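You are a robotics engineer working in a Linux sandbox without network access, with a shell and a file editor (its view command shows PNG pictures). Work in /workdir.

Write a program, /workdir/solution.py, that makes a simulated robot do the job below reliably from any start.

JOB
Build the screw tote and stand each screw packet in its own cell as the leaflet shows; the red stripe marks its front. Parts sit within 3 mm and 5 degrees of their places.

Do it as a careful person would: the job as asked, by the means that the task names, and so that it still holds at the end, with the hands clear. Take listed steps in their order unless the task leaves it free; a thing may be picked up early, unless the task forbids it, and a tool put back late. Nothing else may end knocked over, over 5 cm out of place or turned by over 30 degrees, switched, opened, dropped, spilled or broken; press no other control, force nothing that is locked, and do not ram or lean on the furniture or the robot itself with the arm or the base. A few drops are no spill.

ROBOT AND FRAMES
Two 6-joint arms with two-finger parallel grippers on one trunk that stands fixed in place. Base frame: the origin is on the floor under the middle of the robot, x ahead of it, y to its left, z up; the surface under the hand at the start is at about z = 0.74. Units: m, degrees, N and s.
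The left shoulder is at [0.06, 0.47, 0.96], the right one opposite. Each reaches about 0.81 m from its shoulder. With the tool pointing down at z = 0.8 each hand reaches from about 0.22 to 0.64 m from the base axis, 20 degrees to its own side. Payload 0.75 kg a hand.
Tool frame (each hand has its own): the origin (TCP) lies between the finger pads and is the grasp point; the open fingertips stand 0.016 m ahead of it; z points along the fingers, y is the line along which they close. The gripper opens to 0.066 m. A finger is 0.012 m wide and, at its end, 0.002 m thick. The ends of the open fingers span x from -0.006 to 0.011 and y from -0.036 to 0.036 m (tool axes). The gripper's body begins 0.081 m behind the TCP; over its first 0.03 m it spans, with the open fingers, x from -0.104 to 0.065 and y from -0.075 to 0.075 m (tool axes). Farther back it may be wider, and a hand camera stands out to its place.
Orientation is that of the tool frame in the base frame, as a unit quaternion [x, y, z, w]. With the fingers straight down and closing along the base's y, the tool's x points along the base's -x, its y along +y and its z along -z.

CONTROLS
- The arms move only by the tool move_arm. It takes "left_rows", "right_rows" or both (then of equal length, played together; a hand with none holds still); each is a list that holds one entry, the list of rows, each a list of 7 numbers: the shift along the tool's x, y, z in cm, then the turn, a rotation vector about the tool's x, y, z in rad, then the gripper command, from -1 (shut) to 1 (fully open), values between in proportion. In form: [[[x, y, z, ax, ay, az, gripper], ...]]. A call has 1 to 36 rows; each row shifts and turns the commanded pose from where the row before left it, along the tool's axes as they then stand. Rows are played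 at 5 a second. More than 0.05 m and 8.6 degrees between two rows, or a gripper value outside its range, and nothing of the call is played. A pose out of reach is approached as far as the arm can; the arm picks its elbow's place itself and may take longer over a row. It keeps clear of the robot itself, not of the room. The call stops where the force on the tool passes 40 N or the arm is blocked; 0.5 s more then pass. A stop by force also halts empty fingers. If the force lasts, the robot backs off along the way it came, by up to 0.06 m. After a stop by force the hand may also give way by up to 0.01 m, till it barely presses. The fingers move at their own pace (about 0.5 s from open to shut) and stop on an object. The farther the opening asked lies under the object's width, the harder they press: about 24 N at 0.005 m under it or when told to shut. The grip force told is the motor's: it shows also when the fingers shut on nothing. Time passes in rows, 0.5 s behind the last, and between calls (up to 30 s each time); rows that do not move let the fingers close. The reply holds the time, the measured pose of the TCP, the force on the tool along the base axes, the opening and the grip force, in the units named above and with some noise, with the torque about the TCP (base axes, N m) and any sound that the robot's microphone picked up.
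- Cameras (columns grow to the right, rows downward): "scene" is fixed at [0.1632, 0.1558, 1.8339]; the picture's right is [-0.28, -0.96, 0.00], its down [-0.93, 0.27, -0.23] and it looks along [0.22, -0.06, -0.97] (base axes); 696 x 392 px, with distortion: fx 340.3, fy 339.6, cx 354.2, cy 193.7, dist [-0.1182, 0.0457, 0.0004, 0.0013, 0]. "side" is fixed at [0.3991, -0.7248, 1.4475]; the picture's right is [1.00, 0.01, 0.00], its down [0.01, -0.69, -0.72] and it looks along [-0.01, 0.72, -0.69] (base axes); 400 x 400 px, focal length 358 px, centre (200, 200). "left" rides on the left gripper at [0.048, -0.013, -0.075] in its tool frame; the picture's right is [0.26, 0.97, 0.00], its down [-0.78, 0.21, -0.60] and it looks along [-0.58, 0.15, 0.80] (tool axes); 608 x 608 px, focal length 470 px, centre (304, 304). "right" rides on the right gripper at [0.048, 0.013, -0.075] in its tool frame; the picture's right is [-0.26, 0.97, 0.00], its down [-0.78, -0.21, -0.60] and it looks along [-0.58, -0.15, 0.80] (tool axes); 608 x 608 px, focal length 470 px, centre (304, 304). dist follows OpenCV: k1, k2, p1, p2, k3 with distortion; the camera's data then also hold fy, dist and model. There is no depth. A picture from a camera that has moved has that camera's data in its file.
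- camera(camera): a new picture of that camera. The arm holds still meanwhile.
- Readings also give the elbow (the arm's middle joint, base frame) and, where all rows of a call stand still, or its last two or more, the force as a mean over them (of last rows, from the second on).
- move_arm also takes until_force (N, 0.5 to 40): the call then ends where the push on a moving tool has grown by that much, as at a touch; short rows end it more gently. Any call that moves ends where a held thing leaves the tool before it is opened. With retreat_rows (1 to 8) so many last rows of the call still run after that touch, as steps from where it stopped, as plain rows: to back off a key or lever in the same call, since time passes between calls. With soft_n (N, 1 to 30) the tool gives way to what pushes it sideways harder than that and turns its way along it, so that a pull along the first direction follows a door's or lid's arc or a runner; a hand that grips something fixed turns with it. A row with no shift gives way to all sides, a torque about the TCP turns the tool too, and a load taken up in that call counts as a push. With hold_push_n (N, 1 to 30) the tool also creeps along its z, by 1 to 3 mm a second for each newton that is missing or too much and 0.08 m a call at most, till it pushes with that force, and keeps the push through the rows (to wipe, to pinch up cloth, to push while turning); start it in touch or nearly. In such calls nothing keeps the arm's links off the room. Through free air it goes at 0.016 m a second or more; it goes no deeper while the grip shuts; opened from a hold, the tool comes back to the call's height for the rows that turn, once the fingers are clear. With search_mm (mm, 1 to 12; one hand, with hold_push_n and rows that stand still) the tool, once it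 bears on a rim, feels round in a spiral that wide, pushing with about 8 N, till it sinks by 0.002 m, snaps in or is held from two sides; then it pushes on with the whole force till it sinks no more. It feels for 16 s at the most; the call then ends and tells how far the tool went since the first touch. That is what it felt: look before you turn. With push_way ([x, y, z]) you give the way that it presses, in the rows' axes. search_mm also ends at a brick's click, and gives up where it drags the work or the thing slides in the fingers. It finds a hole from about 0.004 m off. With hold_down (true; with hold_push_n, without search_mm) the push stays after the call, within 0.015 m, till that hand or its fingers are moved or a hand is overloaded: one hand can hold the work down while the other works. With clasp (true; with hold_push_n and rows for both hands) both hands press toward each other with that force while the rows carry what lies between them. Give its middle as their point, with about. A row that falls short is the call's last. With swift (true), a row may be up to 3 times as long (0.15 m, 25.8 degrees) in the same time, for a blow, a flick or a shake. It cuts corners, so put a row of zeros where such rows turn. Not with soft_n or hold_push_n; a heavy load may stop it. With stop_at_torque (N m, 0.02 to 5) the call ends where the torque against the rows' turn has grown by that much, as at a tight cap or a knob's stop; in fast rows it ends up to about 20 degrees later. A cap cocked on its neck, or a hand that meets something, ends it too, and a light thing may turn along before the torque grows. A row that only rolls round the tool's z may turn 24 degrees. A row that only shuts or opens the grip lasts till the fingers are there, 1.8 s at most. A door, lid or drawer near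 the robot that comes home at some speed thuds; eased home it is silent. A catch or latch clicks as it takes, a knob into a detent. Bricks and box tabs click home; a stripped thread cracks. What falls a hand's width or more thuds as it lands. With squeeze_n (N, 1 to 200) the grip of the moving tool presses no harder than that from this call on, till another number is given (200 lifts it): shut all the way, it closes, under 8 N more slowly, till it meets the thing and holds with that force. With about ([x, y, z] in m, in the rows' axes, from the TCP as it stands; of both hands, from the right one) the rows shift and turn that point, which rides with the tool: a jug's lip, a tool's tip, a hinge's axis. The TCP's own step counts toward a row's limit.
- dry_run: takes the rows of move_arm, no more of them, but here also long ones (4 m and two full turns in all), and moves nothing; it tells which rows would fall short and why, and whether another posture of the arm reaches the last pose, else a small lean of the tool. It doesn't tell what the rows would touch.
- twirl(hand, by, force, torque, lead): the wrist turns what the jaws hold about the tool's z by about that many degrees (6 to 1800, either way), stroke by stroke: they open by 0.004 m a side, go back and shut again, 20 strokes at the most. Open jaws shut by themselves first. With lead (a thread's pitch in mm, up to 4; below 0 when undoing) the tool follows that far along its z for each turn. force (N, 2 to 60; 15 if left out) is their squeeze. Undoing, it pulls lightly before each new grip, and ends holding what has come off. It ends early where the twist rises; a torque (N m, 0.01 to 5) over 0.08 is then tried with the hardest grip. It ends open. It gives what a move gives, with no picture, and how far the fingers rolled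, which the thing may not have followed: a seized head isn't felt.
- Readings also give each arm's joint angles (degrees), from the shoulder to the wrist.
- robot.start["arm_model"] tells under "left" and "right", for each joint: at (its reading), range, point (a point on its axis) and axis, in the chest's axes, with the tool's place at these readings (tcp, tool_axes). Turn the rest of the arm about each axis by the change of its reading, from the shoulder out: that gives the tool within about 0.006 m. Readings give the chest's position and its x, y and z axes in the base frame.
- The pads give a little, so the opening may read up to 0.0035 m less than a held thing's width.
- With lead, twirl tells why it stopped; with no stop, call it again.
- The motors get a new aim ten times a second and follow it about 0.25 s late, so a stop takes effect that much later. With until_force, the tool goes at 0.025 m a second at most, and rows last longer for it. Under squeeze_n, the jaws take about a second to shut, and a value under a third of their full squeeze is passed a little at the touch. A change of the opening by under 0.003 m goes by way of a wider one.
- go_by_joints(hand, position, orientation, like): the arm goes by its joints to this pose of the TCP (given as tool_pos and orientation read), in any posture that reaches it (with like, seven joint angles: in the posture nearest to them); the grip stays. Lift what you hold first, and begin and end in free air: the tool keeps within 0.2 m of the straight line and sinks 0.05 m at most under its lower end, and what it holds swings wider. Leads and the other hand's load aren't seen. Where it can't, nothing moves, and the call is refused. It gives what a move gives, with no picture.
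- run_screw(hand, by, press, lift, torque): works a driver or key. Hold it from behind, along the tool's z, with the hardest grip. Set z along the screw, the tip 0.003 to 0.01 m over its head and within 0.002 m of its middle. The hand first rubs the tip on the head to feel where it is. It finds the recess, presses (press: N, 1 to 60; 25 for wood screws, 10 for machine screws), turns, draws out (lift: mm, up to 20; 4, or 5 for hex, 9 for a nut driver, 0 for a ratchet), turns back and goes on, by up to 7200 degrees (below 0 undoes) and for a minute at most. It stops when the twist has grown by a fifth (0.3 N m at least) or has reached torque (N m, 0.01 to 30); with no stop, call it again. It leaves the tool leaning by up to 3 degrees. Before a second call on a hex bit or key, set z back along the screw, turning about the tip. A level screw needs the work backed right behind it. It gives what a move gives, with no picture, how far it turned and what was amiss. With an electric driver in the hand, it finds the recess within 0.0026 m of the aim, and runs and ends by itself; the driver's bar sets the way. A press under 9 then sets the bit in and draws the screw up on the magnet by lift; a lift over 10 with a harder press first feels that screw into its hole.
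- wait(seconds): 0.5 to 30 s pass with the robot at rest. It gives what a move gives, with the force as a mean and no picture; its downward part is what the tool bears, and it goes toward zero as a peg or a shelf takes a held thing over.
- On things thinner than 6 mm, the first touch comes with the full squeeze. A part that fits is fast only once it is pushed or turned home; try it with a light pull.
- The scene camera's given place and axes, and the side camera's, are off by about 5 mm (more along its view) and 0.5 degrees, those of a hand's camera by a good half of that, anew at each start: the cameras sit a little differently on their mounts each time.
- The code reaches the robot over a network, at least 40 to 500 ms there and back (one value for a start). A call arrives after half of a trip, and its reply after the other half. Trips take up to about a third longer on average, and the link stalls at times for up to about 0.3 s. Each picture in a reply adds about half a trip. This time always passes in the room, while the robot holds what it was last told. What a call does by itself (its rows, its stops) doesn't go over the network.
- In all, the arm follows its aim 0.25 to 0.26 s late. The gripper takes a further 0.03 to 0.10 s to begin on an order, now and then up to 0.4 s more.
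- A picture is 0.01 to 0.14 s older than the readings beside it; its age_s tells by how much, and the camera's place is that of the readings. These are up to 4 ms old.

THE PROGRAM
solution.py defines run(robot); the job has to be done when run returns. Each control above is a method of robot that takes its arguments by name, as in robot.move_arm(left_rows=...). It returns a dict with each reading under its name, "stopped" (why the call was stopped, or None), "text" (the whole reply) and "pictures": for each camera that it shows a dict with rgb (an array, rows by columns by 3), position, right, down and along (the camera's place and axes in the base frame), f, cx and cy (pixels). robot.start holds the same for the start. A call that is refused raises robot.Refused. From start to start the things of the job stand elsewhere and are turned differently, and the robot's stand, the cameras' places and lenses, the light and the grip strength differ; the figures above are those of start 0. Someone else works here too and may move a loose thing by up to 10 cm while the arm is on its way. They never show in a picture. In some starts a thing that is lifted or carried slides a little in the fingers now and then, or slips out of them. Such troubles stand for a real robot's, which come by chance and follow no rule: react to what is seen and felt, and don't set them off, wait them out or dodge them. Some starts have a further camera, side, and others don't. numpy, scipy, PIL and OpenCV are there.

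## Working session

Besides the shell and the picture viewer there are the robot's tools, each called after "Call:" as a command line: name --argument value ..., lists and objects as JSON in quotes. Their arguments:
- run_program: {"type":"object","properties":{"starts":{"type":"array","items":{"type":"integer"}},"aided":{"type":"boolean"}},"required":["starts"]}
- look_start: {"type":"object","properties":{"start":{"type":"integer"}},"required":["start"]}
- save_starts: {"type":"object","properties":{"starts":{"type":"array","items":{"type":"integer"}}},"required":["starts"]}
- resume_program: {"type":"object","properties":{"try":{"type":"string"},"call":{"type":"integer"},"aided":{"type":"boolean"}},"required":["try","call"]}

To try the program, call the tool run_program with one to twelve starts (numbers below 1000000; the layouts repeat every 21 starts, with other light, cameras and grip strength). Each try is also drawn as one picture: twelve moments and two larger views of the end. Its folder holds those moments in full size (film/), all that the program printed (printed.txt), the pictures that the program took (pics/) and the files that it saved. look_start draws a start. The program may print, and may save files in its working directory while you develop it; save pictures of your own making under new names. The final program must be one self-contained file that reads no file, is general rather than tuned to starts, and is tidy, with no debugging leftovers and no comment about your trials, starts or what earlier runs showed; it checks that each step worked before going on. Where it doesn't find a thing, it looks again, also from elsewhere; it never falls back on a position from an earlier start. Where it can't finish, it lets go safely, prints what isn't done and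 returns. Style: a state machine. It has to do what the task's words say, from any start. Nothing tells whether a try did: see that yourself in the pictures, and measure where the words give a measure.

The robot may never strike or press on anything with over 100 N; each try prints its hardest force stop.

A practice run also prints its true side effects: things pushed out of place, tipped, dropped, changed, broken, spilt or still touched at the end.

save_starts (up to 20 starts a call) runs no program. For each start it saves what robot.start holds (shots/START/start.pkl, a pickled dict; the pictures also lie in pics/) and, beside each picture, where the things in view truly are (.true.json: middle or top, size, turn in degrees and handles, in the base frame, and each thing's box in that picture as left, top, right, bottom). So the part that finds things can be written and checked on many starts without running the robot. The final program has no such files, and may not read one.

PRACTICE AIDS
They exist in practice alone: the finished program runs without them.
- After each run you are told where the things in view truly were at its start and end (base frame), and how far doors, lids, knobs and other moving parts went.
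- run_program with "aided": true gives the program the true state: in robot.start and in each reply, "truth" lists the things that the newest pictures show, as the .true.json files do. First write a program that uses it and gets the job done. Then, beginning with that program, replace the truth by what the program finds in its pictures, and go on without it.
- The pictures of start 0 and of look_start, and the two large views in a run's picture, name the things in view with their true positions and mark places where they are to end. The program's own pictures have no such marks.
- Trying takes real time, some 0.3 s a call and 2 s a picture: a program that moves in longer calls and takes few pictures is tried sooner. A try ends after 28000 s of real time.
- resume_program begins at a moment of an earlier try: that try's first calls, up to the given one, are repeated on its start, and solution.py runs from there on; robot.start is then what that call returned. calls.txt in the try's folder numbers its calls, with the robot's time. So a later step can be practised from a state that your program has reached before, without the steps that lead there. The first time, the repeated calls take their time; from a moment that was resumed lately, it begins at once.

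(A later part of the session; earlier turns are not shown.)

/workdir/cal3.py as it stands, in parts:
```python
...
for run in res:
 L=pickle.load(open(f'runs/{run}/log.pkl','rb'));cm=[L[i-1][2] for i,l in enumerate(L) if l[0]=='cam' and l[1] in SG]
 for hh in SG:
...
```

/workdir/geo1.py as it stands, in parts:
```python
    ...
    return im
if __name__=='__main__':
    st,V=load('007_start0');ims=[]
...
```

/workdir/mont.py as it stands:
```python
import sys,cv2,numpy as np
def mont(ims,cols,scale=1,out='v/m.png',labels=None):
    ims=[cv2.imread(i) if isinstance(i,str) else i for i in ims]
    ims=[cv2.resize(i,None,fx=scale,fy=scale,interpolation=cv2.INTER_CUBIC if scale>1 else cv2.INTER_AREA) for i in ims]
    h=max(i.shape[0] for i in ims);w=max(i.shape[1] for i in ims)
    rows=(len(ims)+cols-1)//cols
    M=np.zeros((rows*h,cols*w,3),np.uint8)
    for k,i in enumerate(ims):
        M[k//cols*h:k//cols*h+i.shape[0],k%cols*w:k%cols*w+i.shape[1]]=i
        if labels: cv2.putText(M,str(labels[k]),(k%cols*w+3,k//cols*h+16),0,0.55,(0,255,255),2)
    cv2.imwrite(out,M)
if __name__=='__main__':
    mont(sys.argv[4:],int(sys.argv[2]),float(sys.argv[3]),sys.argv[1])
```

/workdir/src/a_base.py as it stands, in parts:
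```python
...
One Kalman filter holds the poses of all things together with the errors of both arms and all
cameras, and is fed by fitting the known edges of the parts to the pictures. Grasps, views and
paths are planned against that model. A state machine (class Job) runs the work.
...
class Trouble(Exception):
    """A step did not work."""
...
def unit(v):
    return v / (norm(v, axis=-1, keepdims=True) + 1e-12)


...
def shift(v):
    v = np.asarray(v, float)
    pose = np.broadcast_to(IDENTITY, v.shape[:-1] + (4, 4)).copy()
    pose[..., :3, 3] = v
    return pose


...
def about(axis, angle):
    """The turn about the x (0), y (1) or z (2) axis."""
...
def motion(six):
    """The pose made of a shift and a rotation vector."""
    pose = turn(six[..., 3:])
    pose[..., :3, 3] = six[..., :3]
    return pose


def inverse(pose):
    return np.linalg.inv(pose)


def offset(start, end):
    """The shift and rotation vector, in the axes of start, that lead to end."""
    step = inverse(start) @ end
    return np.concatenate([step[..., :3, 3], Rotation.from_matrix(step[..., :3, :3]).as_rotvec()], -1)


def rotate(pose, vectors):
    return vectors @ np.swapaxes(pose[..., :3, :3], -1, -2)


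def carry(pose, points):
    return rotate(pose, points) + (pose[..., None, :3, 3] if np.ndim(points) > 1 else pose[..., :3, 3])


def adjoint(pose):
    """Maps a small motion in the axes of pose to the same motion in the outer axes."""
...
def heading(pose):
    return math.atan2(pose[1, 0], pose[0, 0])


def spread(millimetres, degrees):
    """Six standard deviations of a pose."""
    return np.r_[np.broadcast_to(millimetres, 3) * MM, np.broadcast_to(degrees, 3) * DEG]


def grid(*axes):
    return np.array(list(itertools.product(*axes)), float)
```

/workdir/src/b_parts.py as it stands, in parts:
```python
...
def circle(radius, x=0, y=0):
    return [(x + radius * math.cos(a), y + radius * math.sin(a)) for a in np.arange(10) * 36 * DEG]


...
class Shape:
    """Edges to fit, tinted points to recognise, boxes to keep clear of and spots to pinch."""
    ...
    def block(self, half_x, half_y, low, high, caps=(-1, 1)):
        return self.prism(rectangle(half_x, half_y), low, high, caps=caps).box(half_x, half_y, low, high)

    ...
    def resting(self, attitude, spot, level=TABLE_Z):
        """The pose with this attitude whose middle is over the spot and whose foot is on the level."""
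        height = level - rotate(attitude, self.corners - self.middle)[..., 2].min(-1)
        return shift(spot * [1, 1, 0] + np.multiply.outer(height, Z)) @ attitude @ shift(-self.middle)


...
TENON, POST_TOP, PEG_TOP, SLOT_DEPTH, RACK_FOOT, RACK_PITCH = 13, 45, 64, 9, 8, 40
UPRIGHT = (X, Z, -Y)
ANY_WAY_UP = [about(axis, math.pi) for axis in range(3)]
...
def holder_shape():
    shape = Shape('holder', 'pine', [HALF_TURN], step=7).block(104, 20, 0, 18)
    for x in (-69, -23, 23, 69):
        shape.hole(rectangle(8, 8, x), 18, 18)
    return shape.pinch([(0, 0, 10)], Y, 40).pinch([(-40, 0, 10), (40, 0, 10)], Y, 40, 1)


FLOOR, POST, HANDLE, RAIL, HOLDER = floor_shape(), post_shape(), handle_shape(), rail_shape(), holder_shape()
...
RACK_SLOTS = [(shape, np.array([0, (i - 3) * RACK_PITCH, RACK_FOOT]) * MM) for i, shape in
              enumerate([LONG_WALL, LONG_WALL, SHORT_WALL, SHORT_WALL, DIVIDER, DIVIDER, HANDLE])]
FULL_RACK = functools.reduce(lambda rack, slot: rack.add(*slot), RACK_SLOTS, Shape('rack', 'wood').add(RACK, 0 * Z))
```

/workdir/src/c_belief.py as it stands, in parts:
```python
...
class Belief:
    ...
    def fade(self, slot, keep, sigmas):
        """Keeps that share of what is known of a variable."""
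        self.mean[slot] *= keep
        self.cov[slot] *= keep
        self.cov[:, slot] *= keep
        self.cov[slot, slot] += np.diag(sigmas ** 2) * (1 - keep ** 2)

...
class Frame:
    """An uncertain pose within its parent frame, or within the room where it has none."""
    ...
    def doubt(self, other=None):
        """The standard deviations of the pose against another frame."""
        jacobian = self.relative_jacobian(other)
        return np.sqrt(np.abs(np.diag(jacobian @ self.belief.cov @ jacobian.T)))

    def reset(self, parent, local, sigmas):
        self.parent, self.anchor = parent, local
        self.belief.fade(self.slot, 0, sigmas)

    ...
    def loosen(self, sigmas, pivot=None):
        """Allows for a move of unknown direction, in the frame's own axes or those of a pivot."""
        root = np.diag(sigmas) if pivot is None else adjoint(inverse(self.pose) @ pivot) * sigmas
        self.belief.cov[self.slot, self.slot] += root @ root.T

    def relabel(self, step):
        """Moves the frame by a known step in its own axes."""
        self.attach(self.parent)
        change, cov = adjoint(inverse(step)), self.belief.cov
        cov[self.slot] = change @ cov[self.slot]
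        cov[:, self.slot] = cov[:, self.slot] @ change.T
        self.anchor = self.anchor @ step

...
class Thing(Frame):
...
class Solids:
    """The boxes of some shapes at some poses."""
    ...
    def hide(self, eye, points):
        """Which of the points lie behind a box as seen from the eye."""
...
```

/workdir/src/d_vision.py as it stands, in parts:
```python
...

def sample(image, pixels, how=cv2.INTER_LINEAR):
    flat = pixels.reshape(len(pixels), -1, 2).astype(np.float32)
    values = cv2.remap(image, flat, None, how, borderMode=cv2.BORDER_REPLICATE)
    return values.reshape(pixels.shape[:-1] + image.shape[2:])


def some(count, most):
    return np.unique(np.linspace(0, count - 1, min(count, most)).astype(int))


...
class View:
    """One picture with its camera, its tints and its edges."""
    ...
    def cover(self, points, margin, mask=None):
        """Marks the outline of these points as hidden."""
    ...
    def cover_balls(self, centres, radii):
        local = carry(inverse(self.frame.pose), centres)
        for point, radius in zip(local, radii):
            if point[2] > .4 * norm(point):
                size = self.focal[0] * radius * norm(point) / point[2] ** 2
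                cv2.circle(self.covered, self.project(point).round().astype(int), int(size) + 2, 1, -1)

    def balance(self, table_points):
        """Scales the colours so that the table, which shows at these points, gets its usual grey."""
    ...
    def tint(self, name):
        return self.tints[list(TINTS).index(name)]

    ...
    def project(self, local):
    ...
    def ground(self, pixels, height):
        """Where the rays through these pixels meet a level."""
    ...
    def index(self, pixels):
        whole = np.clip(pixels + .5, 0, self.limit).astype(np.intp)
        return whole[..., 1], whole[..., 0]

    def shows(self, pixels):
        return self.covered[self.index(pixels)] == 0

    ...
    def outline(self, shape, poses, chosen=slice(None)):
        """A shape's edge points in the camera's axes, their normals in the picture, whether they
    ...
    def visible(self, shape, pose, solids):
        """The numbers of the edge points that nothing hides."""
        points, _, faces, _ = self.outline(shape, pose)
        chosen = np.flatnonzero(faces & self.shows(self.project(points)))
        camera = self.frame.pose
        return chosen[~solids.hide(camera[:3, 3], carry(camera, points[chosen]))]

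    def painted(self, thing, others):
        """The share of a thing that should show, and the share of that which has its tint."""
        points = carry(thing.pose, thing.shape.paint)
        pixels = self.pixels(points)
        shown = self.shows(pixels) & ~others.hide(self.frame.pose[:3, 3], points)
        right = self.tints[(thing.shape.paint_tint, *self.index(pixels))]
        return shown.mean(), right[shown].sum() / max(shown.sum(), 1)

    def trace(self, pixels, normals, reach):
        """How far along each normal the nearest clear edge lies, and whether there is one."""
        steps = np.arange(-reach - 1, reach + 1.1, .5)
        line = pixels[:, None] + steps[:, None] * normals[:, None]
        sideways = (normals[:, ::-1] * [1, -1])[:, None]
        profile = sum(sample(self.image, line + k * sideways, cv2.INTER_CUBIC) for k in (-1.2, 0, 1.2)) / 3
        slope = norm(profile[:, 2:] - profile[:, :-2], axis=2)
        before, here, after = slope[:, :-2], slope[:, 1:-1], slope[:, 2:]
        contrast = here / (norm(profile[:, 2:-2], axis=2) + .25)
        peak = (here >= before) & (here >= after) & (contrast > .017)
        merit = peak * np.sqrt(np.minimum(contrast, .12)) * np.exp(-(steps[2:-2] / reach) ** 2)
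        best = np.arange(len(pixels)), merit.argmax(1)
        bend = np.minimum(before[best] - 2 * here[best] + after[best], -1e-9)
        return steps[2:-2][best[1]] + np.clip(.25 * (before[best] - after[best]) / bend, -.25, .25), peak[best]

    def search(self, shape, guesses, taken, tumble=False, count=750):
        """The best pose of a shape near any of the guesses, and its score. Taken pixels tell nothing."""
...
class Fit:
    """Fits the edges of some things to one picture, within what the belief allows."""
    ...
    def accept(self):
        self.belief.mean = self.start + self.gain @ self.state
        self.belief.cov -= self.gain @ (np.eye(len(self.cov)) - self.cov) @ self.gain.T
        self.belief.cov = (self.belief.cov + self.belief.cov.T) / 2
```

```bash
cd /workdir && cat > src/e_arm.py <<'E'
# ---------------------------------------------------------------------------------------------
# The arms
# ---------------------------------------------------------------------------------------------

UPPER_ARM, FOREARM, HAND = np.array([.05955, 0, .3]), .3, .1997
JOINT_AXES = (2, 1, 1, 0, 1, 0)
LINKS = (IDENTITY, shift(UPPER_ARM) @ about(1, -math.pi / 2), shift(FOREARM * X), IDENTITY, IDENTITY,
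         shift(HAND * X) @ about(1, math.pi / 2))
LOWEST, HIGHEST = np.array([[-165, -60, 30, -166, 12, -166], [165, 65, 160, 166, 119, 166]]) * DEG
OPEN = .066
FINGERTIP = np.array([2, 0, 15.5]) * MM
CAMERA_MOUNTS = {'left': motion(np.array([.04828, -.01274, -.07438, -.5445, -.4188, 1.2634])),
                 'right': motion(np.array([.04837, .01282, -.07484, -.4492, -.5831, 1.7600]))}
# A finger's sections in mm: z, its inner and outer face, and its two rims.
FINGER = np.array([[16, 0, 1.3, -3, 7], [-30, 5, 22, -13, 24], [-42, 6.2, 25, -16, 28], [-57, 7.5, 26, -24, 34],
                   [-72, 7.5, 26, -20, 24]])
# Balls that hold the rest of the hand: x, y, z and radius in mm.
HAND_BALLS = np.array([*[(x, y, -85, 14) for x in (-9, 9) for y in range(-68, 69, 17)],
                       (52, -12, -86, 23), (52, 12, -86, 23), (30, 0, -105, 25), (-88, 0, -116, 32),
                       (-52, 0, -122, 28), (0, 0, -125, 42), (0, 0, -160, 44), (0, 0, -200, 48)]) * MM


def chain(joints):
    """The frames of the six joints and of the tool, from the shoulder."""
    frames = [np.broadcast_to(IDENTITY, joints.shape[:-1] + (4, 4))]
    for i, (axis, link) in enumerate(zip(JOINT_AXES, LINKS)):
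        frames.append(frames[-1] @ about(axis, joints[..., i]) @ link)
    return frames


def unchain(pose):
    """The joint angles for a tool pose; the arm is stretched toward one that is out of reach."""
    wrist = pose[..., :3, 3] - HAND * pose[..., :3, 2]
    span, upper = np.clip(norm(wrist, axis=-1), .05, .603), norm(UPPER_ARM)
    waist, rise = np.arctan2(wrist[..., 1], wrist[..., 0]), np.arcsin(unit(wrist)[..., 2])
    shoulder = math.atan2(UPPER_ARM[2], UPPER_ARM[0]) - rise
    shoulder -= np.arccos((upper ** 2 + span ** 2 - FOREARM ** 2) / (2 * upper * span))
    pitch = np.arccos((FOREARM ** 2 + span ** 2 - upper ** 2) / (2 * FOREARM * span)) - rise
    rest = about(1, -pitch) @ about(2, -waist) @ pose @ about(1, -math.pi / 2)
    return np.stack([waist, shoulder, pitch + math.pi / 2 - shoulder, np.arctan2(rest[..., 1, 0], -rest[..., 2, 0]),
                     np.arccos(np.clip(rest[..., 0, 0], -1, 1)), np.arctan2(rest[..., 0, 1], rest[..., 0, 2])], -1)


def twists(frames):
    """The motion that each joint gives to everything beyond it."""
    axes = np.array([frame[:3, axis] for frame, axis in zip(frames, JOINT_AXES)])
    return np.c_[np.cross([frame[:3, 3] for frame in frames[:6]], axes), axes].T


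def burden(joints):
    """The torque of the arm's own weight at each joint."""
    frames = chain(joints)
    torque, moves = np.zeros(6), twists(frames)
    for link, point, mass in ((2, (-.075, 0, .04), .8), (3, (-.115, 0, 0), .73), (6, (-.02, 0, -.1), .7)):
        lift = moves[2] + np.cross(moves[3:].T, carry(frames[link], np.array(point)))[:, 2]
        torque[:link] -= 9.81 * mass * lift[:link]
    return torque


def finger_section(z, side, width):
    inner, outer, left, right = (np.interp(-z, -FINGER[:, 0], column) for column in FINGER.T[1:])
    return (grid((left, right), (inner, outer), [z]) * MM + width / 2 * Y) * [side, side, 1] + FINGERTIP * X


@functools.lru_cache(maxsize=256)
def hand_balls(width):
    balls = []
    for side, z in itertools.product((-1, 1), (15.3, 13, 10, 6, 1, -5, -12, -20, -29, -38, -47, -57, -66)):
        corners = finger_section(z, side, width)
        low, high = corners.min(0), corners.max(0)
        radius = (high[1] - low[1]) / 2
        balls += [(x, low[1] + radius, low[2], radius) for x in np.linspace(low[0] + radius, high[0] - radius, 3)]
    return np.vstack([balls, HAND_BALLS])


class Stopped(Trouble):
    """The robot ended a move early."""


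class Arm:
    """An arm whose true pose differs from its readings, and whose joints stick within a dead band."""
    DRIFT = spread(.35, .08)

    def __init__(self, robot, belief, side):
        self.robot, self.belief, self.side = robot, belief, side
        self.outward = 1 if side == 'left' else -1
        self.signs = np.array([-self.outward, 1, 1, -self.outward, 1, -self.outward])
        self.shoulder = np.array([.06, .47 * self.outward, .96])
        self.base = Frame(belief, None, shift(self.shoulder), spread((6, 6, 4), .35))
        self.zeros = belief.add(np.array([1.2, .7, .7, 3, 2.5, 3.5]) * DEG)
        self.sag = belief.add(np.array([.01, .05, .12, .3, .3, 1.5]) * DEG)
        self.drift = Frame(belief, self, IDENTITY, self.DRIFT)
        self.tool = Frame(belief, self.drift, IDENTITY, self.DRIFT)
        self.camera = Frame(belief, self.tool, CAMERA_MOUNTS[side], spread(3.3, .3))
        self.other = self.held = self.joints = self.command = None
        self.grip = OPEN
        self.bias = np.zeros((2, 6))    # learnt: where each joint stops, going down and going up
        self.read(robot.start)

    @property
    def error(self):
        return self.belief.mean[self.zeros] + self.belief.mean[self.sag] * self.torque

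    @property
    def pose(self):
        return self.base.pose @ chain(self.joints + self.error)[-1]

    def jacobian(self):
        out, moves = self.base.jacobian(), adjoint(self.base.pose) @ twists(chain(self.joints + self.error))
        out[:, self.zeros], out[:, self.sag] = moves, moves * self.torque
        return out

    def tool_at(self, joints):
        return self.base.pose @ chain(joints + self.error)[-1] @ self.drift.local @ self.tool.local

    def solve(self, poses):
        """The readings that put the tool at these poses."""
        return unchain(inverse(self.base.pose) @ poses @ inverse(self.drift.local @ self.tool.local)) - self.error

    @staticmethod
    def leeway(joints):
        """How far the joints are inside their ranges; below zero the pose is out of reach."""
        return np.minimum(joints - LOWEST, HIGHEST - joints).min(-1)

    def balls(self, joints, width):
        """The middles and radii of balls that hold the hand and the arm."""
        frames, base, hand = chain(joints + self.error), self.base.pose, hand_balls(round(width, 4))
        steps = np.linspace(0, 1, 7)[:-1, None]
        middles = [carry(base @ frames[6], hand[:, :3]), carry(base @ frames[2], steps * FOREARM * X),
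                   carry(base @ frames[2], (1 - steps) * [-UPPER_ARM[2], 0, UPPER_ARM[0]])[..., 3:, :]]
        return np.concatenate(middles, -2), np.r_[hand[:, 3], [.045] * 9]

    def note(self, joints, sigmas):
        moved = 0 if self.joints is None else norm(joints - self.joints)
        self.joints, self.torque = joints, burden(joints)
        self.belief.fade(self.drift.slot, math.exp(-moved / 1.5), self.DRIFT)
        self.belief.fade(self.tool.slot, 0, sigmas)

    def read(self, reply):
        """Merges the joint readings with the tool's, whose noise is independent of theirs."""
        self.angles = list(reply[f'{self.side}_joint angles'])
        joints = np.delete(self.angles, 2) * DEG * self.signs
        told = shift(reply[f'{self.side}_tool_pos'])
        told[:3, :3] = Rotation.from_quat(reply[f'{self.side}_orientation']).as_matrix()
        frames, sigmas = chain(joints), spread(.3, .115)
        tool = shift(self.shoulder) @ frames[-1]
        slopes = np.vstack([adjoint(inverse(frames[-1])) @ twists(frames) / sigmas[:, None], np.eye(6) / (.06 * DEG)])
        self.note(joints + np.linalg.lstsq(slopes, np.r_[offset(tool, told) / sigmas, np.zeros(6)], None)[0],
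                  spread(.27, .06))
        self.width = reply[f'{self.side}_width']

    def photograph(self):
        """A picture; its camera data tell the joints more finely than the readings do."""
        picture = self.robot.camera(camera=self.side)['pictures'][self.side]
        joints = unchain(shift(-self.shoulder) @ camera_pose(picture) @ inverse(CAMERA_MOUNTS[self.side]))
        if np.abs(joints - self.joints).max() < 10 * DEG:
            self.note(joints, spread(.05, .015))
        return picture

    def band(self, joints):
        """How far each joint ends from its command, after going down and after going up."""
        load = burden(joints)[1]
        middle = np.array([0, -1.0 + .25 * load, .25, 0, .1, 0]) * DEG
        half = np.array([.15, .3 + .09 * load, .45, .25, .25, .15]) * DEG
        return middle + np.array([half, -half]) + self.bias

    def sync(self):
        """Gives the arm a known command that leaves it where it is."""
        joints = self.joints - self.band(self.joints).mean(0)
        pose = shift(self.shoulder) @ chain(joints)[-1]
        self.read(self.robot.go_by_joints(hand=self.side, position=pose[:3, 3].tolist(), like=self.angles,
                                          orientation=Rotation.from_matrix(pose[:3, :3]).as_quat().tolist()))
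        self.command = joints

    def send(self, commands):
        """Plays joint commands as rows of the tool. Returns the text of the last reply."""
        if self.command is None:
            self.sync()
        points = [self.command]
        for goal in commands:
            step = offset(chain(points[-1])[-1], chain(goal)[-1])
            points.extend(np.linspace(points[-1], goal, 2 + int(max(norm(step[:3]) / .046, norm(step[3:]) / .142)))[1:])
        poses = chain(np.array(points))[-1]
        rows = np.c_[offset(poses[:-1], poses[1:]) * [100, 100, 100, 1, 1, 1],
                     np.full(len(poses) - 1, np.clip(2 * self.grip / OPEN - 1, -1, 1))].tolist()
        for first in range(0, len(rows), 36):
            self.command = None
            reply = self.robot.move_arm(**{f'{self.side}_rows': [rows[first:first + 36]]})
            self.read(reply)
            self.other.read(reply)
            if reply['stopped'] or 'out of reach' in reply['text']:
                raise Stopped(f'the {self.side} arm stopped: {reply["stopped"] or "out of reach"}')
        self.command = points[-1]
        return reply['text']

    def commands(self, path):
        """The commands that lead the joints along a path, across their dead bands."""
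        out, at, way = [], self.joints, np.zeros(6)
        for joints in path:
            moving = np.abs(joints - at) > .012 * DEG
            way, at = np.where(moving, np.sign(joints - at), way), np.where(moving, joints, at)
            down, up = self.band(joints)
            out.append(joints - (down * (1 - way) + up * (1 + way)) / 2)
        return out, way

    def follow(self, path, free=True):
        """Moves along a path and ends in the middle of the dead band, where the arm does not creep."""
        commands, way = self.commands(path)
        before, goal = self.joints, path[-1]
        text = self.send(commands + [commands[-1], goal - self.band(goal).mean(0)])
        if free:
            miss = np.clip(self.joints - goal, -.4 * DEG, .4 * DEG)
            self.bias += .4 * miss * [way < 0, way > 0]
        return text

    def line(self, pose, step, start=None):
        """The joints along a straight line to a tool pose."""
        start = self.tool.pose if start is None else start
        whole = offset(start, pose)
        count = 1 + int((norm(whole[:3]) + .15 * norm(whole[3:])) / step)
        path = self.solve(start @ motion(np.linspace(0, 1, count + 1)[1:, None] * whole))
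        if self.leeway(path).min() < -7 * DEG or np.abs(np.diff(path, axis=0)).max(initial=0) > 45 * DEG:
            raise Trouble(f'the {self.side} arm cannot follow a line there')
        return path

    def glide(self, pose, step=.012, free=True):
        return self.follow(self.line(pose, step), free)

    def settle(self, pose, within=.8 * MM):
        for _ in range(3):
            if norm(offset(self.tool.pose, pose)[:3]) > within:
                self.glide(pose)

    def set_grip(self, width):
        if width != self.grip:
            self.grip = width
            self.send([self.joints - self.band(self.joints).mean(0)] * 2)


def camera_pose(picture):
    pose = shift(picture['position'])
    pose[:3, :3] = Rotation.from_matrix(np.array([picture[k] for k in ('right', 'down', 'along')]).T).as_matrix()
    return pose
E
cat > src/f_room.py <<'E'
# ---------------------------------------------------------------------------------------------
# The room: finding the things and keeping track of them
# ---------------------------------------------------------------------------------------------

WORK_AREA = np.array([[.17, -.75], [.86, .8]])
BASE_PLATE = (Shape('plate', 'wood').box(200, 620, -100, 0), shift([-.03, 0, .835]))
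PEDESTAL = Shape('pedestal', 'wood').box(75, 75, -130, -20)
ON_TABLE = spread((4, 4, .1), (.1, .1, 4))


class Room:
    def __init__(self, robot):
        self.robot, self.belief = robot, Belief()
        self.arms = left, right = [Arm(robot, self.belief, side) for side in ('left', 'right')]
        left.other, right.other = right, left
        self.overhead = Frame(self.belief, None, camera_pose(robot.start['pictures']['scene']), spread((5, 5, 10), .5))
        self.floor, self.rack, self.holder = (Thing(self.belief, shape) for shape in (FLOOR, RACK, HOLDER))
        self.boards = [Thing(self.belief, shape) for shape, _ in RACK_SLOTS]
        self.small = [Thing(self.belief, shape) for shape in (*PACKETS.values(), RAIL, RAIL, POST, POST, POST, POST)]
        self.things = [self.floor, self.rack, self.holder, *self.boards, *self.small]
        self.table = np.float32([[.3, -.4], [.75, -.4], [.75, .5], [.3, .5]])      # its outline
        self.leaflet = None     # its shape and pose

    @property
    def present(self):
        return [thing for thing in self.things if thing.found]

    def family(self, root):
        return [root] + [thing for thing in self.present if thing.parent is root]

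    def solids(self, without=()):
        fixed = [BASE_PLATE] + [(PEDESTAL, shift(arm.shoulder)) for arm in self.arms]
        return Solids(fixed + [self.leaflet] * bool(self.leaflet) +
                      [(thing.shape, thing.pose) for thing in self.present if thing not in without])

    def inside_table(self, points):
        """How far the points lie inside the table's outline."""
        sides = unit(np.roll(self.table, -1, 0) - self.table)
        return dot(points[..., None, :2] - self.table, sides[:, ::-1] * [-1, 1]).min(-1)

    def view(self, picture, frame):
        view = View(picture, frame)
        for arm in self.arms:
            own = frame is arm.camera
            margin = int(7 + 4 * arm.camera.doubt(arm.tool)[:3].max() / MM) if own else 1 + 3 * bool(frame.parent)
            for side, levels in itertools.product((-1, 1), itertools.pairwise(FINGER[:, 0])):
                corners = np.vstack([finger_section(z, side, arm.width) for z in levels])
                view.cover(carry(arm.tool.pose, corners), margin)
            if not own:
                middles, radii = arm.balls(arm.joints, arm.width)
                view.cover_balls(middles[radii > .012], radii[radii > .012])
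        points = grid(np.arange(.2, .85, .015), np.arange(-.6, .7, .015), [TABLE_Z])
        points = points[(self.inside_table(points) > .01) & view.shows(view.pixels(points))]
        points = points[some(len(points), 500)]
        view.balance(points[~self.solids().hide(frame.pose[:3, 3], points)])
        return view

    def overview(self):
        return self.view(self.robot.camera(camera='scene')['pictures']['scene'], self.overhead)

    def look(self, *arms):
        pictures = [arm.photograph() for arm in arms]
        return [self.view(picture, arm.camera) for picture, arm in zip(pictures, arms)]

    def map_table(self, view):
        """Finds the table's outline and the leaflet in the overhead picture."""
        cell = .004
        xs, ys = np.arange(.1, 1.2, cell), np.arange(-.95, .95, cell)
        points = grid(xs, ys, [TABLE_Z])
        pixels = view.pixels(points)
        plate = Solids([BASE_PLATE]).hide(view.frame.pose[:3, 3], points)
        colours = sample(view.image, pixels.reshape(len(xs), len(ys), 2))
        light, warm = colours.mean(2), (colours[..., 0] - colours[..., 2]) / (colours.mean(2) + .01)
        shown = (view.shows(pixels) & ~plate).reshape(light.shape)

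        def patch(mask, weight):
            mask = cv2.morphologyEx((mask & shown).astype(np.uint8), cv2.MORPH_OPEN, np.ones((5, 5), np.uint8))
            labels = cv2.connectedComponents(mask, connectivity=4)[1].ravel()
            votes = np.bincount(labels, weight * (labels > 0))
            if votes.max() < 300:
                raise Trouble('the table or the leaflet is not in view')
            return points[labels == votes.argmax()]

        central = (np.abs(points[:, 1] - .05) < .45) & (points[:, 0] < .92)
        top = patch((warm < .03) & (light > .27) & (light < .75), central)
        corners = cv2.boxPoints(cv2.minAreaRect(top[:, :2].astype(np.float32)))
        self.table = corners if cv2.contourArea(corners, True) > 0 else corners[::-1]
        paper = patch((warm > -.02) & (warm < .22) & (light > .62), central & (self.inside_table(points) > .03))
        hull = cv2.approxPolyDP(cv2.convexHull(paper[:, :2].astype(np.float32)), .012, True)[:, 0]
        sides = np.roll(hull, -1, 0) - hull
        foot = (-sides[:, 1] * np.sign(cv2.contourArea(hull, True))).argmax()
        ends = hull[foot], hull[foot] + sides[foot]
        left, right = sorted(ends, key=lambda end: -end[1])
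        shape = Shape('leaflet', 'wood')
        for rise in range(0, 300, 50):
            shape.box(norm(right - left) / 2 / MM + 10, 100, rise, rise + 50, y=97 + .25 * rise, painted=False)
        self.leaflet = shape, shift([*(left + right) / 2, TABLE_Z]) @ about(2, math.atan2(*(right - left)[::-1]))

    def taken(self, view, without):
        """The pixels that show known things."""
        mask = np.zeros_like(view.covered)
        for thing in self.present:
            if thing not in without:
                for corners in carry(thing.pose, thing.shape.corners).reshape(-1, 8, 3):
                    view.cover(corners, 1, mask)
        return mask

    def spot(self, view, shape, taken, attitudes=(IDENTITY,), level=TABLE_Z, near=None, count=2500):
        """The best pose of a shape that stands on a level, anywhere or near a point, and its score."""
        free = (view.tint(shape.tint) & ((taken | view.covered) == 0)).astype(np.uint8)
        depth = cv2.distanceTransform(free, cv2.DIST_L2, 3)
        pixels = np.argwhere(depth > 1.2)
        if len(pixels) < 4:
            return IDENTITY, 0
        pixels = pixels[RANDOM.integers(len(pixels), size=20000)]
        attitudes = np.array(attitudes)[RANDOM.integers(len(attitudes), size=len(pixels))]
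        heights = level - rotate(attitudes, shape.corners - shape.middle)[..., 2].min(-1)
        points = view.ground(pixels[:, ::-1], heights)
        keep = self.inside_table(points) > .008 if near is None else norm((points - near)[:, :2], axis=1) < shape.size
        keep &= (points[:, :2] > WORK_AREA[0]).all(1) & (points[:, :2] < WORK_AREA[1]).all(1)
        chosen = np.flatnonzero(keep)[:2 * count]
        chosen = chosen[~Solids([self.leaflet]).hide(view.frame.pose[:3, 3], points[chosen])]
        if not len(chosen):
            return IDENTITY, 0
        chosen = np.resize(chosen, count)
        guesses = shape.resting(about(2, RANDOM.uniform(0, 2 * math.pi, count)) @ attitudes[chosen], points[chosen], level)
        return view.search(shape, guesses, taken)

    def discover(self, view, thing):
        """Looks for a thing whose place is not known."""
        shape = FULL_RACK if thing is self.rack else thing.shape
        pose, score = self.spot(view, shape, self.taken(view, []))
        if shape is POST and self.holder.found:
            level = TABLE_Z + 6 * MM
            pose, score = max((pose, score), view.search(shape, shape.resting(
                self.holder.pose @ shift(-carry(inverse(self.holder.pose), 0 * Z) * -1),
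                carry(self.holder.pose, grid((-69, -23, 23, 69), [0], [0]) * MM), level), self.taken(view, [self.holder]), count=100),
                key=lambda found: found[1])
        thing.score = score
        if score > .3:
            thing.reset(None, pose, ON_TABLE * [4, 4, 1, 1, 1, 1])
            thing.found, thing.checked = True, False
            if thing is self.rack:
                for board, (_, at) in zip(self.boards, RACK_SLOTS):
                    board.reset(thing, shift(at), spread((1, .5, .2), (1, .1, .3)))
                    board.found = True
        return thing.found
E
cat > dev.py <<'E'
"""offline helpers: from dev import *"""
import glob,pickle,json,sys,time,types
import numpy as np,cv2
from mont import mont
def source(dev=False): return '\n\n'.join(open(f).read() for f in sorted(glob.glob('/workdir/src/[a-w]_*.py')))
S=types.ModuleType('sol');sys.modules['sol']=S
open('/tmp/sol.py','w').write(source()+'\n\n'+open('/workdir/src/x_draw.py').read());exec(compile(open('/tmp/sol.py').read(),'/tmp/sol.py','exec'),S.__dict__)
globals().update({k:v for k,v in S.__dict__.items() if not k.startswith('__')})
np.set_printoptions(linewidth=200,suppress=True,precision=2)
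class Fake:
    class Refused(Exception): pass
    def __init__(s,start): s.start=start
E
cat > src/x_draw.py <<'E'
import pickle,io,zlib
def draw(view,things,scale=1,focus=None):
    im=np.clip(view.image[...,::-1].clip(0)**.8*255,0,255).astype(np.uint8)
    im=cv2.resize(im,None,fx=scale,fy=scale,interpolation=cv2.INTER_CUBIC)
    cs,_=cv2.findContours(cv2.resize(view.covered,None,fx=scale,fy=scale,interpolation=0),cv2.RETR_LIST,cv2.CHAIN_APPROX_SIMPLE);cv2.drawContours(im,cs,-1,(255,128,0),1)
    so=Solids.of(things)
    for t in (focus or things):
        ch=view.visible(t.shape,t.pose,so)
        if not len(ch): continue
        p,n,_,_=view.outline(t.shape,t.pose,ch);u=view.project(p);d,f=view.trace(u,n,2)[:2]
        for a,b,c in zip(u,d,f): cv2.circle(im,tuple((((a+.5)*scale-.5)*16).astype(int)),14,(0,255,0) if c and abs(b)<.9 else (255,0,255),-1,cv2.LINE_AA,4)
    return im
class _P(pickle.Pickler):
    def persistent_id(s,o):
        if isinstance(o,(Shape,type)):
            for k,v in globals().items():
                if v is o and k!='Rotation': return k
            for k,v in PACKETS.items():
                if v is o: return 'P'+':'+k
        if o is s.robot: return 'robot'
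class _U(pickle.Unpickler):
    def persistent_load(s,k): return s.robot if k=='robot' else PACKETS[k[2:]] if k[:2]=='P:' else globals()[k]
def freeze(o,robot):
    f=io.BytesIO();p=_P(f);p.robot=robot;p.dump(o);return zlib.compress(f.getvalue(),1)
def thaw(b,robot=None):
    u=_U(io.BytesIO(zlib.decompress(b)));u.robot=robot;return u.load()
E
cat > t_scene.py <<'E'
from dev import *
ims=[]
def cases():
    for r in sorted(glob.glob('runs/00[89]_*/log.pkl')+glob.glob('runs/010_*/log.pkl')):
        rd,c=pickle.load(open(r,'rb'));rd=dict(rd,pictures=c['pictures']);yield r[5:16],rd,c.get('truth')
    for s in (5,9):
        L=pickle.load(open(f'runs/003_start{s}/log.pkl','rb'))
        for l in L:
            if l[0]=='go': rd=l[3]
            elif l[1]=='scene': yield str(s),dict(rd,pictures=l[3]['pictures']),l[3].get('truth');break
for name,st,tr in cases():
    if sys.argv[1:] and not any(name.endswith(a) for a in sys.argv[1:]): continue
    t=time.time();room=Room(Fake(st));v=room.view(st['pictures']['scene'],room.overhead);room.map_table(v);out=''
    for th in [room.floor,room.rack,room.holder]+room.small:
        room.discover(v,th);e=min(norm(np.array(x['centre'])-th.middle) for x in tr)*1000;out+=f' {th.name[:3]} {th.score:.2f}'+(f'/{e:.0f}' if th.name[:3] in('flo','red','yel','rai','pos') else '')
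    print(name,f'{time.time()-t:.1f}s',out)
    im=draw(v,room.present,2);cv2.polylines(im,[(v.pixels(np.c_[room.table,[.74]*4])*2).astype(np.int32)],True,(0,255,255))
    sh,p=room.leaflet
    for b in carry(p,sh.corners).reshape(-1,8,3): cv2.polylines(im,[(v.pixels(b[[0,4]])*2).astype(np.int32)],True,(0,0,255))
    c=(v.pixels(np.array([.52,.05,.74]))*2).astype(int);ims.append(im[max(0,c[1]-300):c[1]+300,max(0,c[0]-450):c[0]+450])
mont(ims[:4],2,.9)
E
python3 t_scene.py
```

```text
008_start21 3.9s  flo 0.80/7 rac 0.72 hol 0.72 red 0.75/9 ora 0.76 yel 0.75/6 gre 0.67 blu 0.78 pur 0.67 rai 0.77/8 rai 0.77/7 pos 0.67/8 pos 0.65/8 pos 0.66/6 pos 0.56/6
008_start22 4.1s  flo 0.81/8 rac 0.65 hol 0.82 red 0.73/7 ora 0.82 yel 0.86/8 gre 0.65 blu 0.83 pur 0.90 rai 0.88/8 rai 0.89/8 pos 0.72/10 pos 0.72/8 pos 0.63/8 pos 0.60/9
008_start24 4.1s  flo 0.82/2 rac 0.68 hol 0.84 red 0.68/2 ora 0.75 yel 0.73/3 gre 0.68 blu 0.68 pur 0.77 rai 0.87/3 rai 0.89/4 pos 0.75/4 pos 0.70/3 pos 0.69/4 pos 0.66/4
5 4.2s  flo 0.81/7 rac 0.73 hol 0.70 red 0.76/9 ora 0.73 yel 0.71/8 gre 0.63 blu 0.87 pur 0.90 rai 0.83/11 rai 0.77/7 pos 0.65/8 pos 0.67/8 pos 0.63/9 pos 0.60/7
9 4.4s  flo 0.78/14 rac 0.73 hol 0.81 red 0.78/15 ora 0.70 yel 0.91/16 gre 0.78 blu 0.71 pur 0.65 rai 0.88/13 rai 0.84/15 pos 0.74/13 pos 0.70/12 pos 0.68/13 pos 0.66/16
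```

View /workdir/v/m.png

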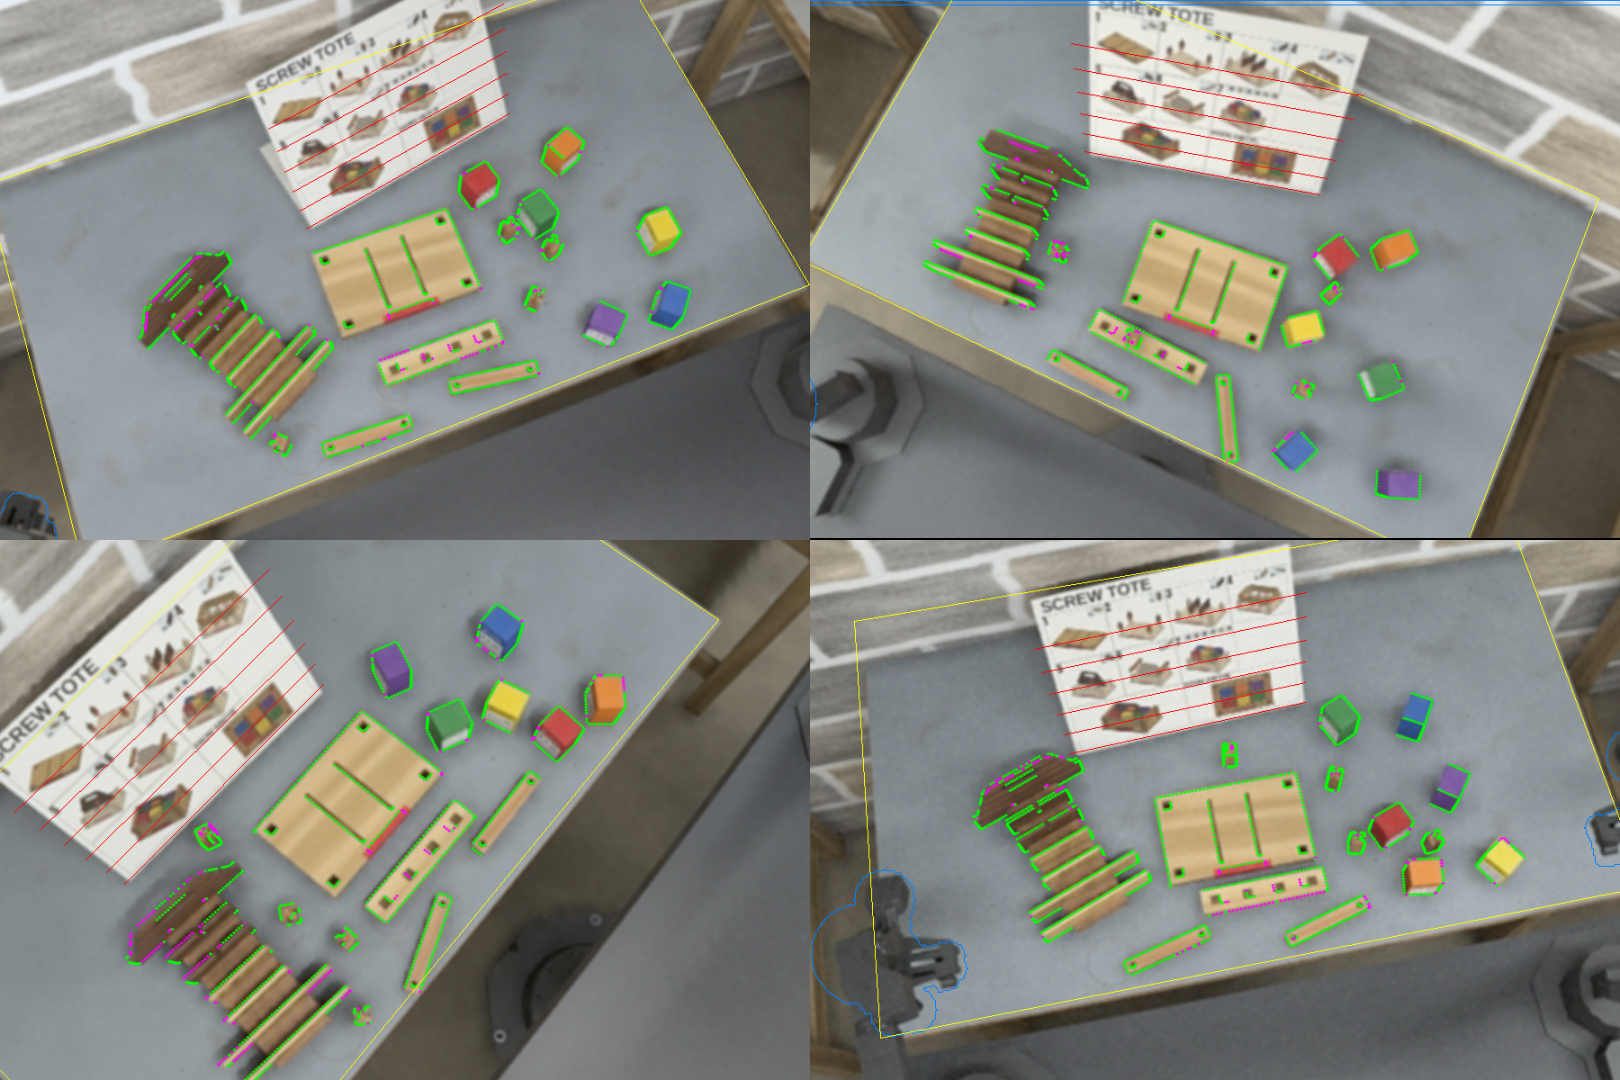

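```bash
cd /workdir && python3 - <<'E'
s=open('src/f_room.py').read()
i=s.index('    def discover(')
s=s[:i]+'''    def sight(self, view, thing, near=None):
        """The best pose of a thing on the table or in the holder, and its score."""
        shape = FULL_RACK if thing is self.rack else thing.shape
        options = [self.spot(view, shape, self.taken(view, [thing]), near=near)]
        if shape is POST and self.holder.found:
            holes = self.holder.pose @ shift(grid(HOLDER_HOLES, [0], [HOLDER_HEIGHT]) * MM)
            holes = holes if near is None else holes[norm((holes[:, :3, 3] - near)[:, :2], axis=1) < .025]
            if len(holes):
                options.append(view.search(shape, holes, self.taken(view, [thing, self.holder]), count=100))
        return max(options, key=lambda option: option[1])

    def adopt(self, view, thing, pose):
        """Believes that the thing is where the picture shows it."""
        thing.reset(None, pose, ON_TABLE * [10, 10, 1, 1, 1, 5])
        pixel = norm(pose[:3, 3] - view.frame.pose[:3, 3]) / view.focal[0]
        error = 1.2 * pixel + MM
        thing.pin(view.frame, pose, [error, error, 1, 1, 1, 2 * error / thing.shape.size], shift(thing.middle))
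        thing.found, thing.checked = True, False
        thing.facing[:] = 0

    def discover(self, view, thing):
        """Looks for a thing whose place is not known."""
        pose, thing.score = self.sight(view, thing)
        if thing.score > .4:
            self.adopt(view, thing, pose)
            if thing is self.rack:
                for board, (_, at) in zip(self.boards, RACK_SLOTS):
                    board.reset(thing, shift(at), spread((1, .5, .2), (1, .1, .3)))
                    board.found = True
        return thing.found

    def examine(self, view, thing):
        """Settles from close by how a thing stands that has been seen from afar."""
        pose, score = self.sight(view, thing, thing.middle)
        if score > .3:
            self.adopt(view, thing, pose)
            thing.checked = self.follow(view, [thing]).quality > GOOD_FIT
        return thing.checked

    def follow(self, view, things, slacks=()):
        """Fits things to a picture, allowing ever larger moves of the first if they do not fit well."""
        fit, cov = Fit(view, things, self.present), self.belief.cov
        for slack in slacks:
            if fit.quality < .85:
                self.belief.cov = cov.copy()
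                things[0].loosen(*slack)
                wider = Fit(view, things, self.present)
                if wider.merit > max(fit.merit + .1, GOOD_FIT):
                    fit, cov = wider, self.belief.cov
                self.belief.cov = cov
        if fit.quality > GOOD_FIT:
            fit.accept()
            if view.frame.parent:
                self.vote(view, things[0])
        return fit

    def vote(self, view, thing):
        """Gathers evidence of which way a post's grooves or a packet's label face."""
        count = len(thing.facing)
        if count == 1:
            return
        turns = about(2, np.arange(count) * 2 * math.pi / count)
        solids, eye = Solids.of(self.present), view.frame.pose[:3, 3]
        marks = np.zeros(count)
        for i, pose in enumerate(thing.pose @ turns):
            if thing.shape is POST:
                marks[i] = view.groove(pose, solids)
            elif rotate(pose, -Y) @ unit(eye - thing.middle) > .3:
                points = carry(pose, grid(range(-18, 19, 6), [-21], range(12, 50, 4)) * MM)
                pixels = view.pixels(points)
                at = view.index(pixels[view.shows(pixels) & ~solids.hide(eye, points)])
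                marks[i] = (1 - 2.0 * view.tint(thing.shape.tint)[at]).sum() / 40
        thing.facing += marks + np.roll(marks, -1) if thing.shape is POST else marks
        best = thing.facing.argmax()
        if best:
            thing.relabel(turns[best])
            thing.facing = np.roll(thing.facing, -best)

    def track(self, view):
        """Updates all that shows well in a hand's picture."""
        eye = view.frame.pose[:3, 3]
        for thing in self.present:
            if thing.parent is None and norm(thing.middle - eye) < .3 + 2 * thing.shape.size:
                group = self.family(thing)
                shown, _ = view.painted(thing, Solids.of(t for t in self.present if t not in group))
                if thing in (self.floor, self.rack):
                    if shown > .15:
                        thing.checked |= self.follow(view, group).quality > GOOD_FIT
                elif shown > .6 and thing.checked:
                    self.follow(view, [thing])
                elif shown > .9 and view.frame.doubt()[3:].max() < .7 * DEG:
                    self.examine(view, thing)
'''
s=s.replace("ON_TABLE =","GOOD_FIT = .6      # the share of a thing's edge points that must lie on edges in the picture\nON_TABLE =")
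open('src/f_room.py','w').write(s)
s=open('src/d_vision.py').read()
s=s.replace('''    def trace(self, pixels, normals, reach):''','''    def groove(self, pose, solids):
        """Above zero if a groove shows on the +x face of a post at this pose, below zero if none does."""
        eye = self.frame.pose[:3, 3]
        sight = unit(carry(inverse(pose), eye) - [.011, 0, .03])
        total = 0
        for rims, along, weight in ((grid([11], (-3.3, 3.3), range(5, 42, 4)), Z, 2.5 * sight[0] - .3),
                                    (grid((7.7, 8.6, 9.5), (-3.3, 3.3), [POST_TOP]), X, min(sight[2] - .4, .5))):
            points = carry(pose, rims * MM)
            pixels = self.pixels(points)
            normals = unit(self.pixels(points + rotate(pose, along) * MM) - pixels)[:, ::-1] * [1, -1]
            distance, found = self.trace(pixels, normals, 2, .035)
            shown = self.shows(pixels) & ~solids.hide(eye, points)
            total += np.clip(weight, 0, 1) * np.mean(shown * ((found & (np.abs(distance) < 1.2)) - .35))
        return 2 * total

    def trace(self, pixels, normals, reach, least=.017):''').replace('contrast > .017','contrast > least')
s=s.replace('''def sample(image, pixels, how=cv2.INTER_LINEAR):
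''','''def sample(image, pixels, how=cv2.INTER_LINEAR):
''')
open('src/d_vision.py','w').write(s)
s=open('src/b_parts.py').read()
s=s.replace("UPRIGHT = (","HOLDER_HOLES, HOLDER_HEIGHT = (-75, -25, 25, 75), 18\nUPRIGHT = (").replace("for x in (-69, -23, 23, 69):","for x in HOLDER_HOLES:").replace("block(104, 20, 0, 18)","block(103, 20, 0, HOLDER_HEIGHT)").replace("x), 18, 18)","x), 0, HOLDER_HEIGHT)")
open('src/b_parts.py','w').write(s)
E
cat > t_track.py <<'E'
from dev import *
def replay(run,room=None,maxn=99,verbose=True):
    L=pickle.load(open(f'runs/{run}/log.pkl','rb'));out=[];fk=Fake(L[0][3])
    of=Room.follow;msg=[]
    def fo(s,v,th,*a):
        f=of(s,v,th,*a);msg.append(f'{th[0].name[:3]} {f.count} {f.quality:.2f} z{f.state@f.state:.0f}');return f
    Room.follow=fo
    if room is None:
      room=Room(fk)
      for l in L:
        if l[0]=='go': rd=l[3]
        elif l[1]=='scene':
            for a in room.arms: a.read(rd)
            v=room.view(l[3]['pictures']['scene'],room.overhead);room.map_table(v)
            for th in [room.floor,room.rack,room.holder]+room.small: room.discover(v,th)
            for th in (room.floor,room.rack): room.follow(v,room.family(th))
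            room.truth=l[3].get('truth');break
    for l in L:
        if l[0]=='go':
            for a in room.arms: a.read(l[3])
        elif l[1] in('left','right') and len(out)<maxn:
            a=room.arms[l[1]=='right'];a.robot=fk;fk.camera=lambda camera:l[3];t=time.time();v,=room.look(a);room.track(v);out.append((v,v.frame.pose,draw(v,room.present)))
            if verbose: print(l[1][0],f'{time.time()-t:.1f}s',' | '.join(msg))
            msg.clear()
    Room.follow=of
    return room,out
if __name__=='__main__':
    room,out=replay(sys.argv[1])
    for th in room.present:
        x=min(room.truth,key=lambda x:norm(np.array(x['centre'])-th.middle));e=(th.middle-x['centre'])*1000
        if norm(e)<20 or len(th.facing)>1: print(th.name,th.checked,e,round((heading(th.pose)/DEG-x['yaw'])%360,1),th.facing)
    mont([o[2] for o in out[::len(out)//6][:6]],3,.85)
E
python3 t_track.py 003_start0
```

```text
l 0.4s flo 166 0.95 z2 | rac 437 0.97 z26 | flo 175 0.97 z3 | hol 146 0.76 z2
l 0.1s flo 164 0.88 z0 | hol 134 0.57 z1
l 0.1s flo 127 0.94 z1 | hol 140 0.63 z2
l 0.1s flo 165 0.87 z1
l 0.1s flo 174 0.91 z1
l 0.1s flo 173 0.95 z1 | hol 133 0.72 z1
l 0.1s flo 161 0.90 z0
l 0.1s flo 169 0.91 z3 | hol 85 0.65 z1
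l 0.1s flo 212 0.95 z1
l 0.1s flo 218 0.96 z4
l 0.1s flo 203 0.97 z1
l 0.1s flo 234 0.97 z1
l 0.1s flo 212 0.94 z3 | hol 86 0.72 z5
l 0.1s flo 206 0.89 z11
l 0.1s flo 206 0.97 z2
l 0.1s flo 192 0.94 z1
r 0.2s flo 176 0.91 z0 | hol 96 0.65 z5
r 0.1s flo 173 0.92 z3
r 0.1s flo 173 0.87 z1 | hol 107 0.58 z4
r 0.1s flo 178 0.87 z3
r 0.2s flo 193 0.96 z3 | rac 456 0.92 z42
r 0.1s flo 200 0.96 z2 | rac 376 0.89 z3
r 0.1s flo 224 0.97 z0 | rac 236 0.85 z2
r 0.1s flo 197 0.96 z0
r 0.1s flo 214 0.97 z1 | rac 228 0.76 z1
r 0.1s flo 184 0.97 z0 | hol 89 0.62 z46
r 0.1s flo 177 0.97 z0 | hol 101 0.69 z8
r 0.1s flo 191 0.93 z1
r 0.1s flo 193 0.91 z1
r 0.5s flo 189 0.92 z2 | rac 105 0.92 z1 | pos 88 0.97 z1
r 0.1s flo 179 0.91 z2 | rac 72 0.97 z1
r 0.1s flo 185 0.93 z2
floor True [-0.11  1.24 -0.27] 0.5 [0.]
rack True [  0.57   1.2  -18.51] 359.7 [0.]
long wall False [ 0.43  1.11 -0.47] 359.7 [0.]
long wall False [ 0.63  1.86 -0.29] 359.8 [0.]
short wall False [-0.11  1.62 -0.14] 359.7 [0.]
short wall False [ 0.41  1.5  -0.05] 359.5 [0.]
divider False [0.44 0.15 0.74] 359.6 [0.]
divider False [-0.27  0.85  0.81] 359.7 [0.]
handle False [0.34 1.59 0.19] 359.7 [0.]
red packet False [ 5.28 -4.04 -0.  ] 179.0 [0. 0.]
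orange packet False [  12.91 -170.13   -0.  ] 187.3 [0. 0.]
yellow packet False [ 2.05 -6.29 -0.  ] 0.3 [0. 0.]
green packet False [ 12.15 -64.91  -5.  ] 170.6 [0. 0.]
blue packet False [-127.34   38.79   -0.  ] 318.4 [0. 0.]
purple packet False [-81.88 -95.44  -5.  ] 271.8 [0. 0.]
rail False [ 1.69 -2.11 -0.  ] 0.1 [0.]
rail False [ 1.85  0.86 -0.  ] 359.4 [0.]
post False [2.21 3.06 0.5 ] 182.4 [0. 0. 0. 0.]
post False [ 3.05 -2.55  0.5 ] 79.7 [0. 0. 0. 0.]
post False [ 1.56 -3.06  0.5 ] 358.4 [0. 0. 0. 0.]
post True [0.46 0.88 0.5 ] 179.4 [ 2.11  1.07 -0.46  0.57]
```

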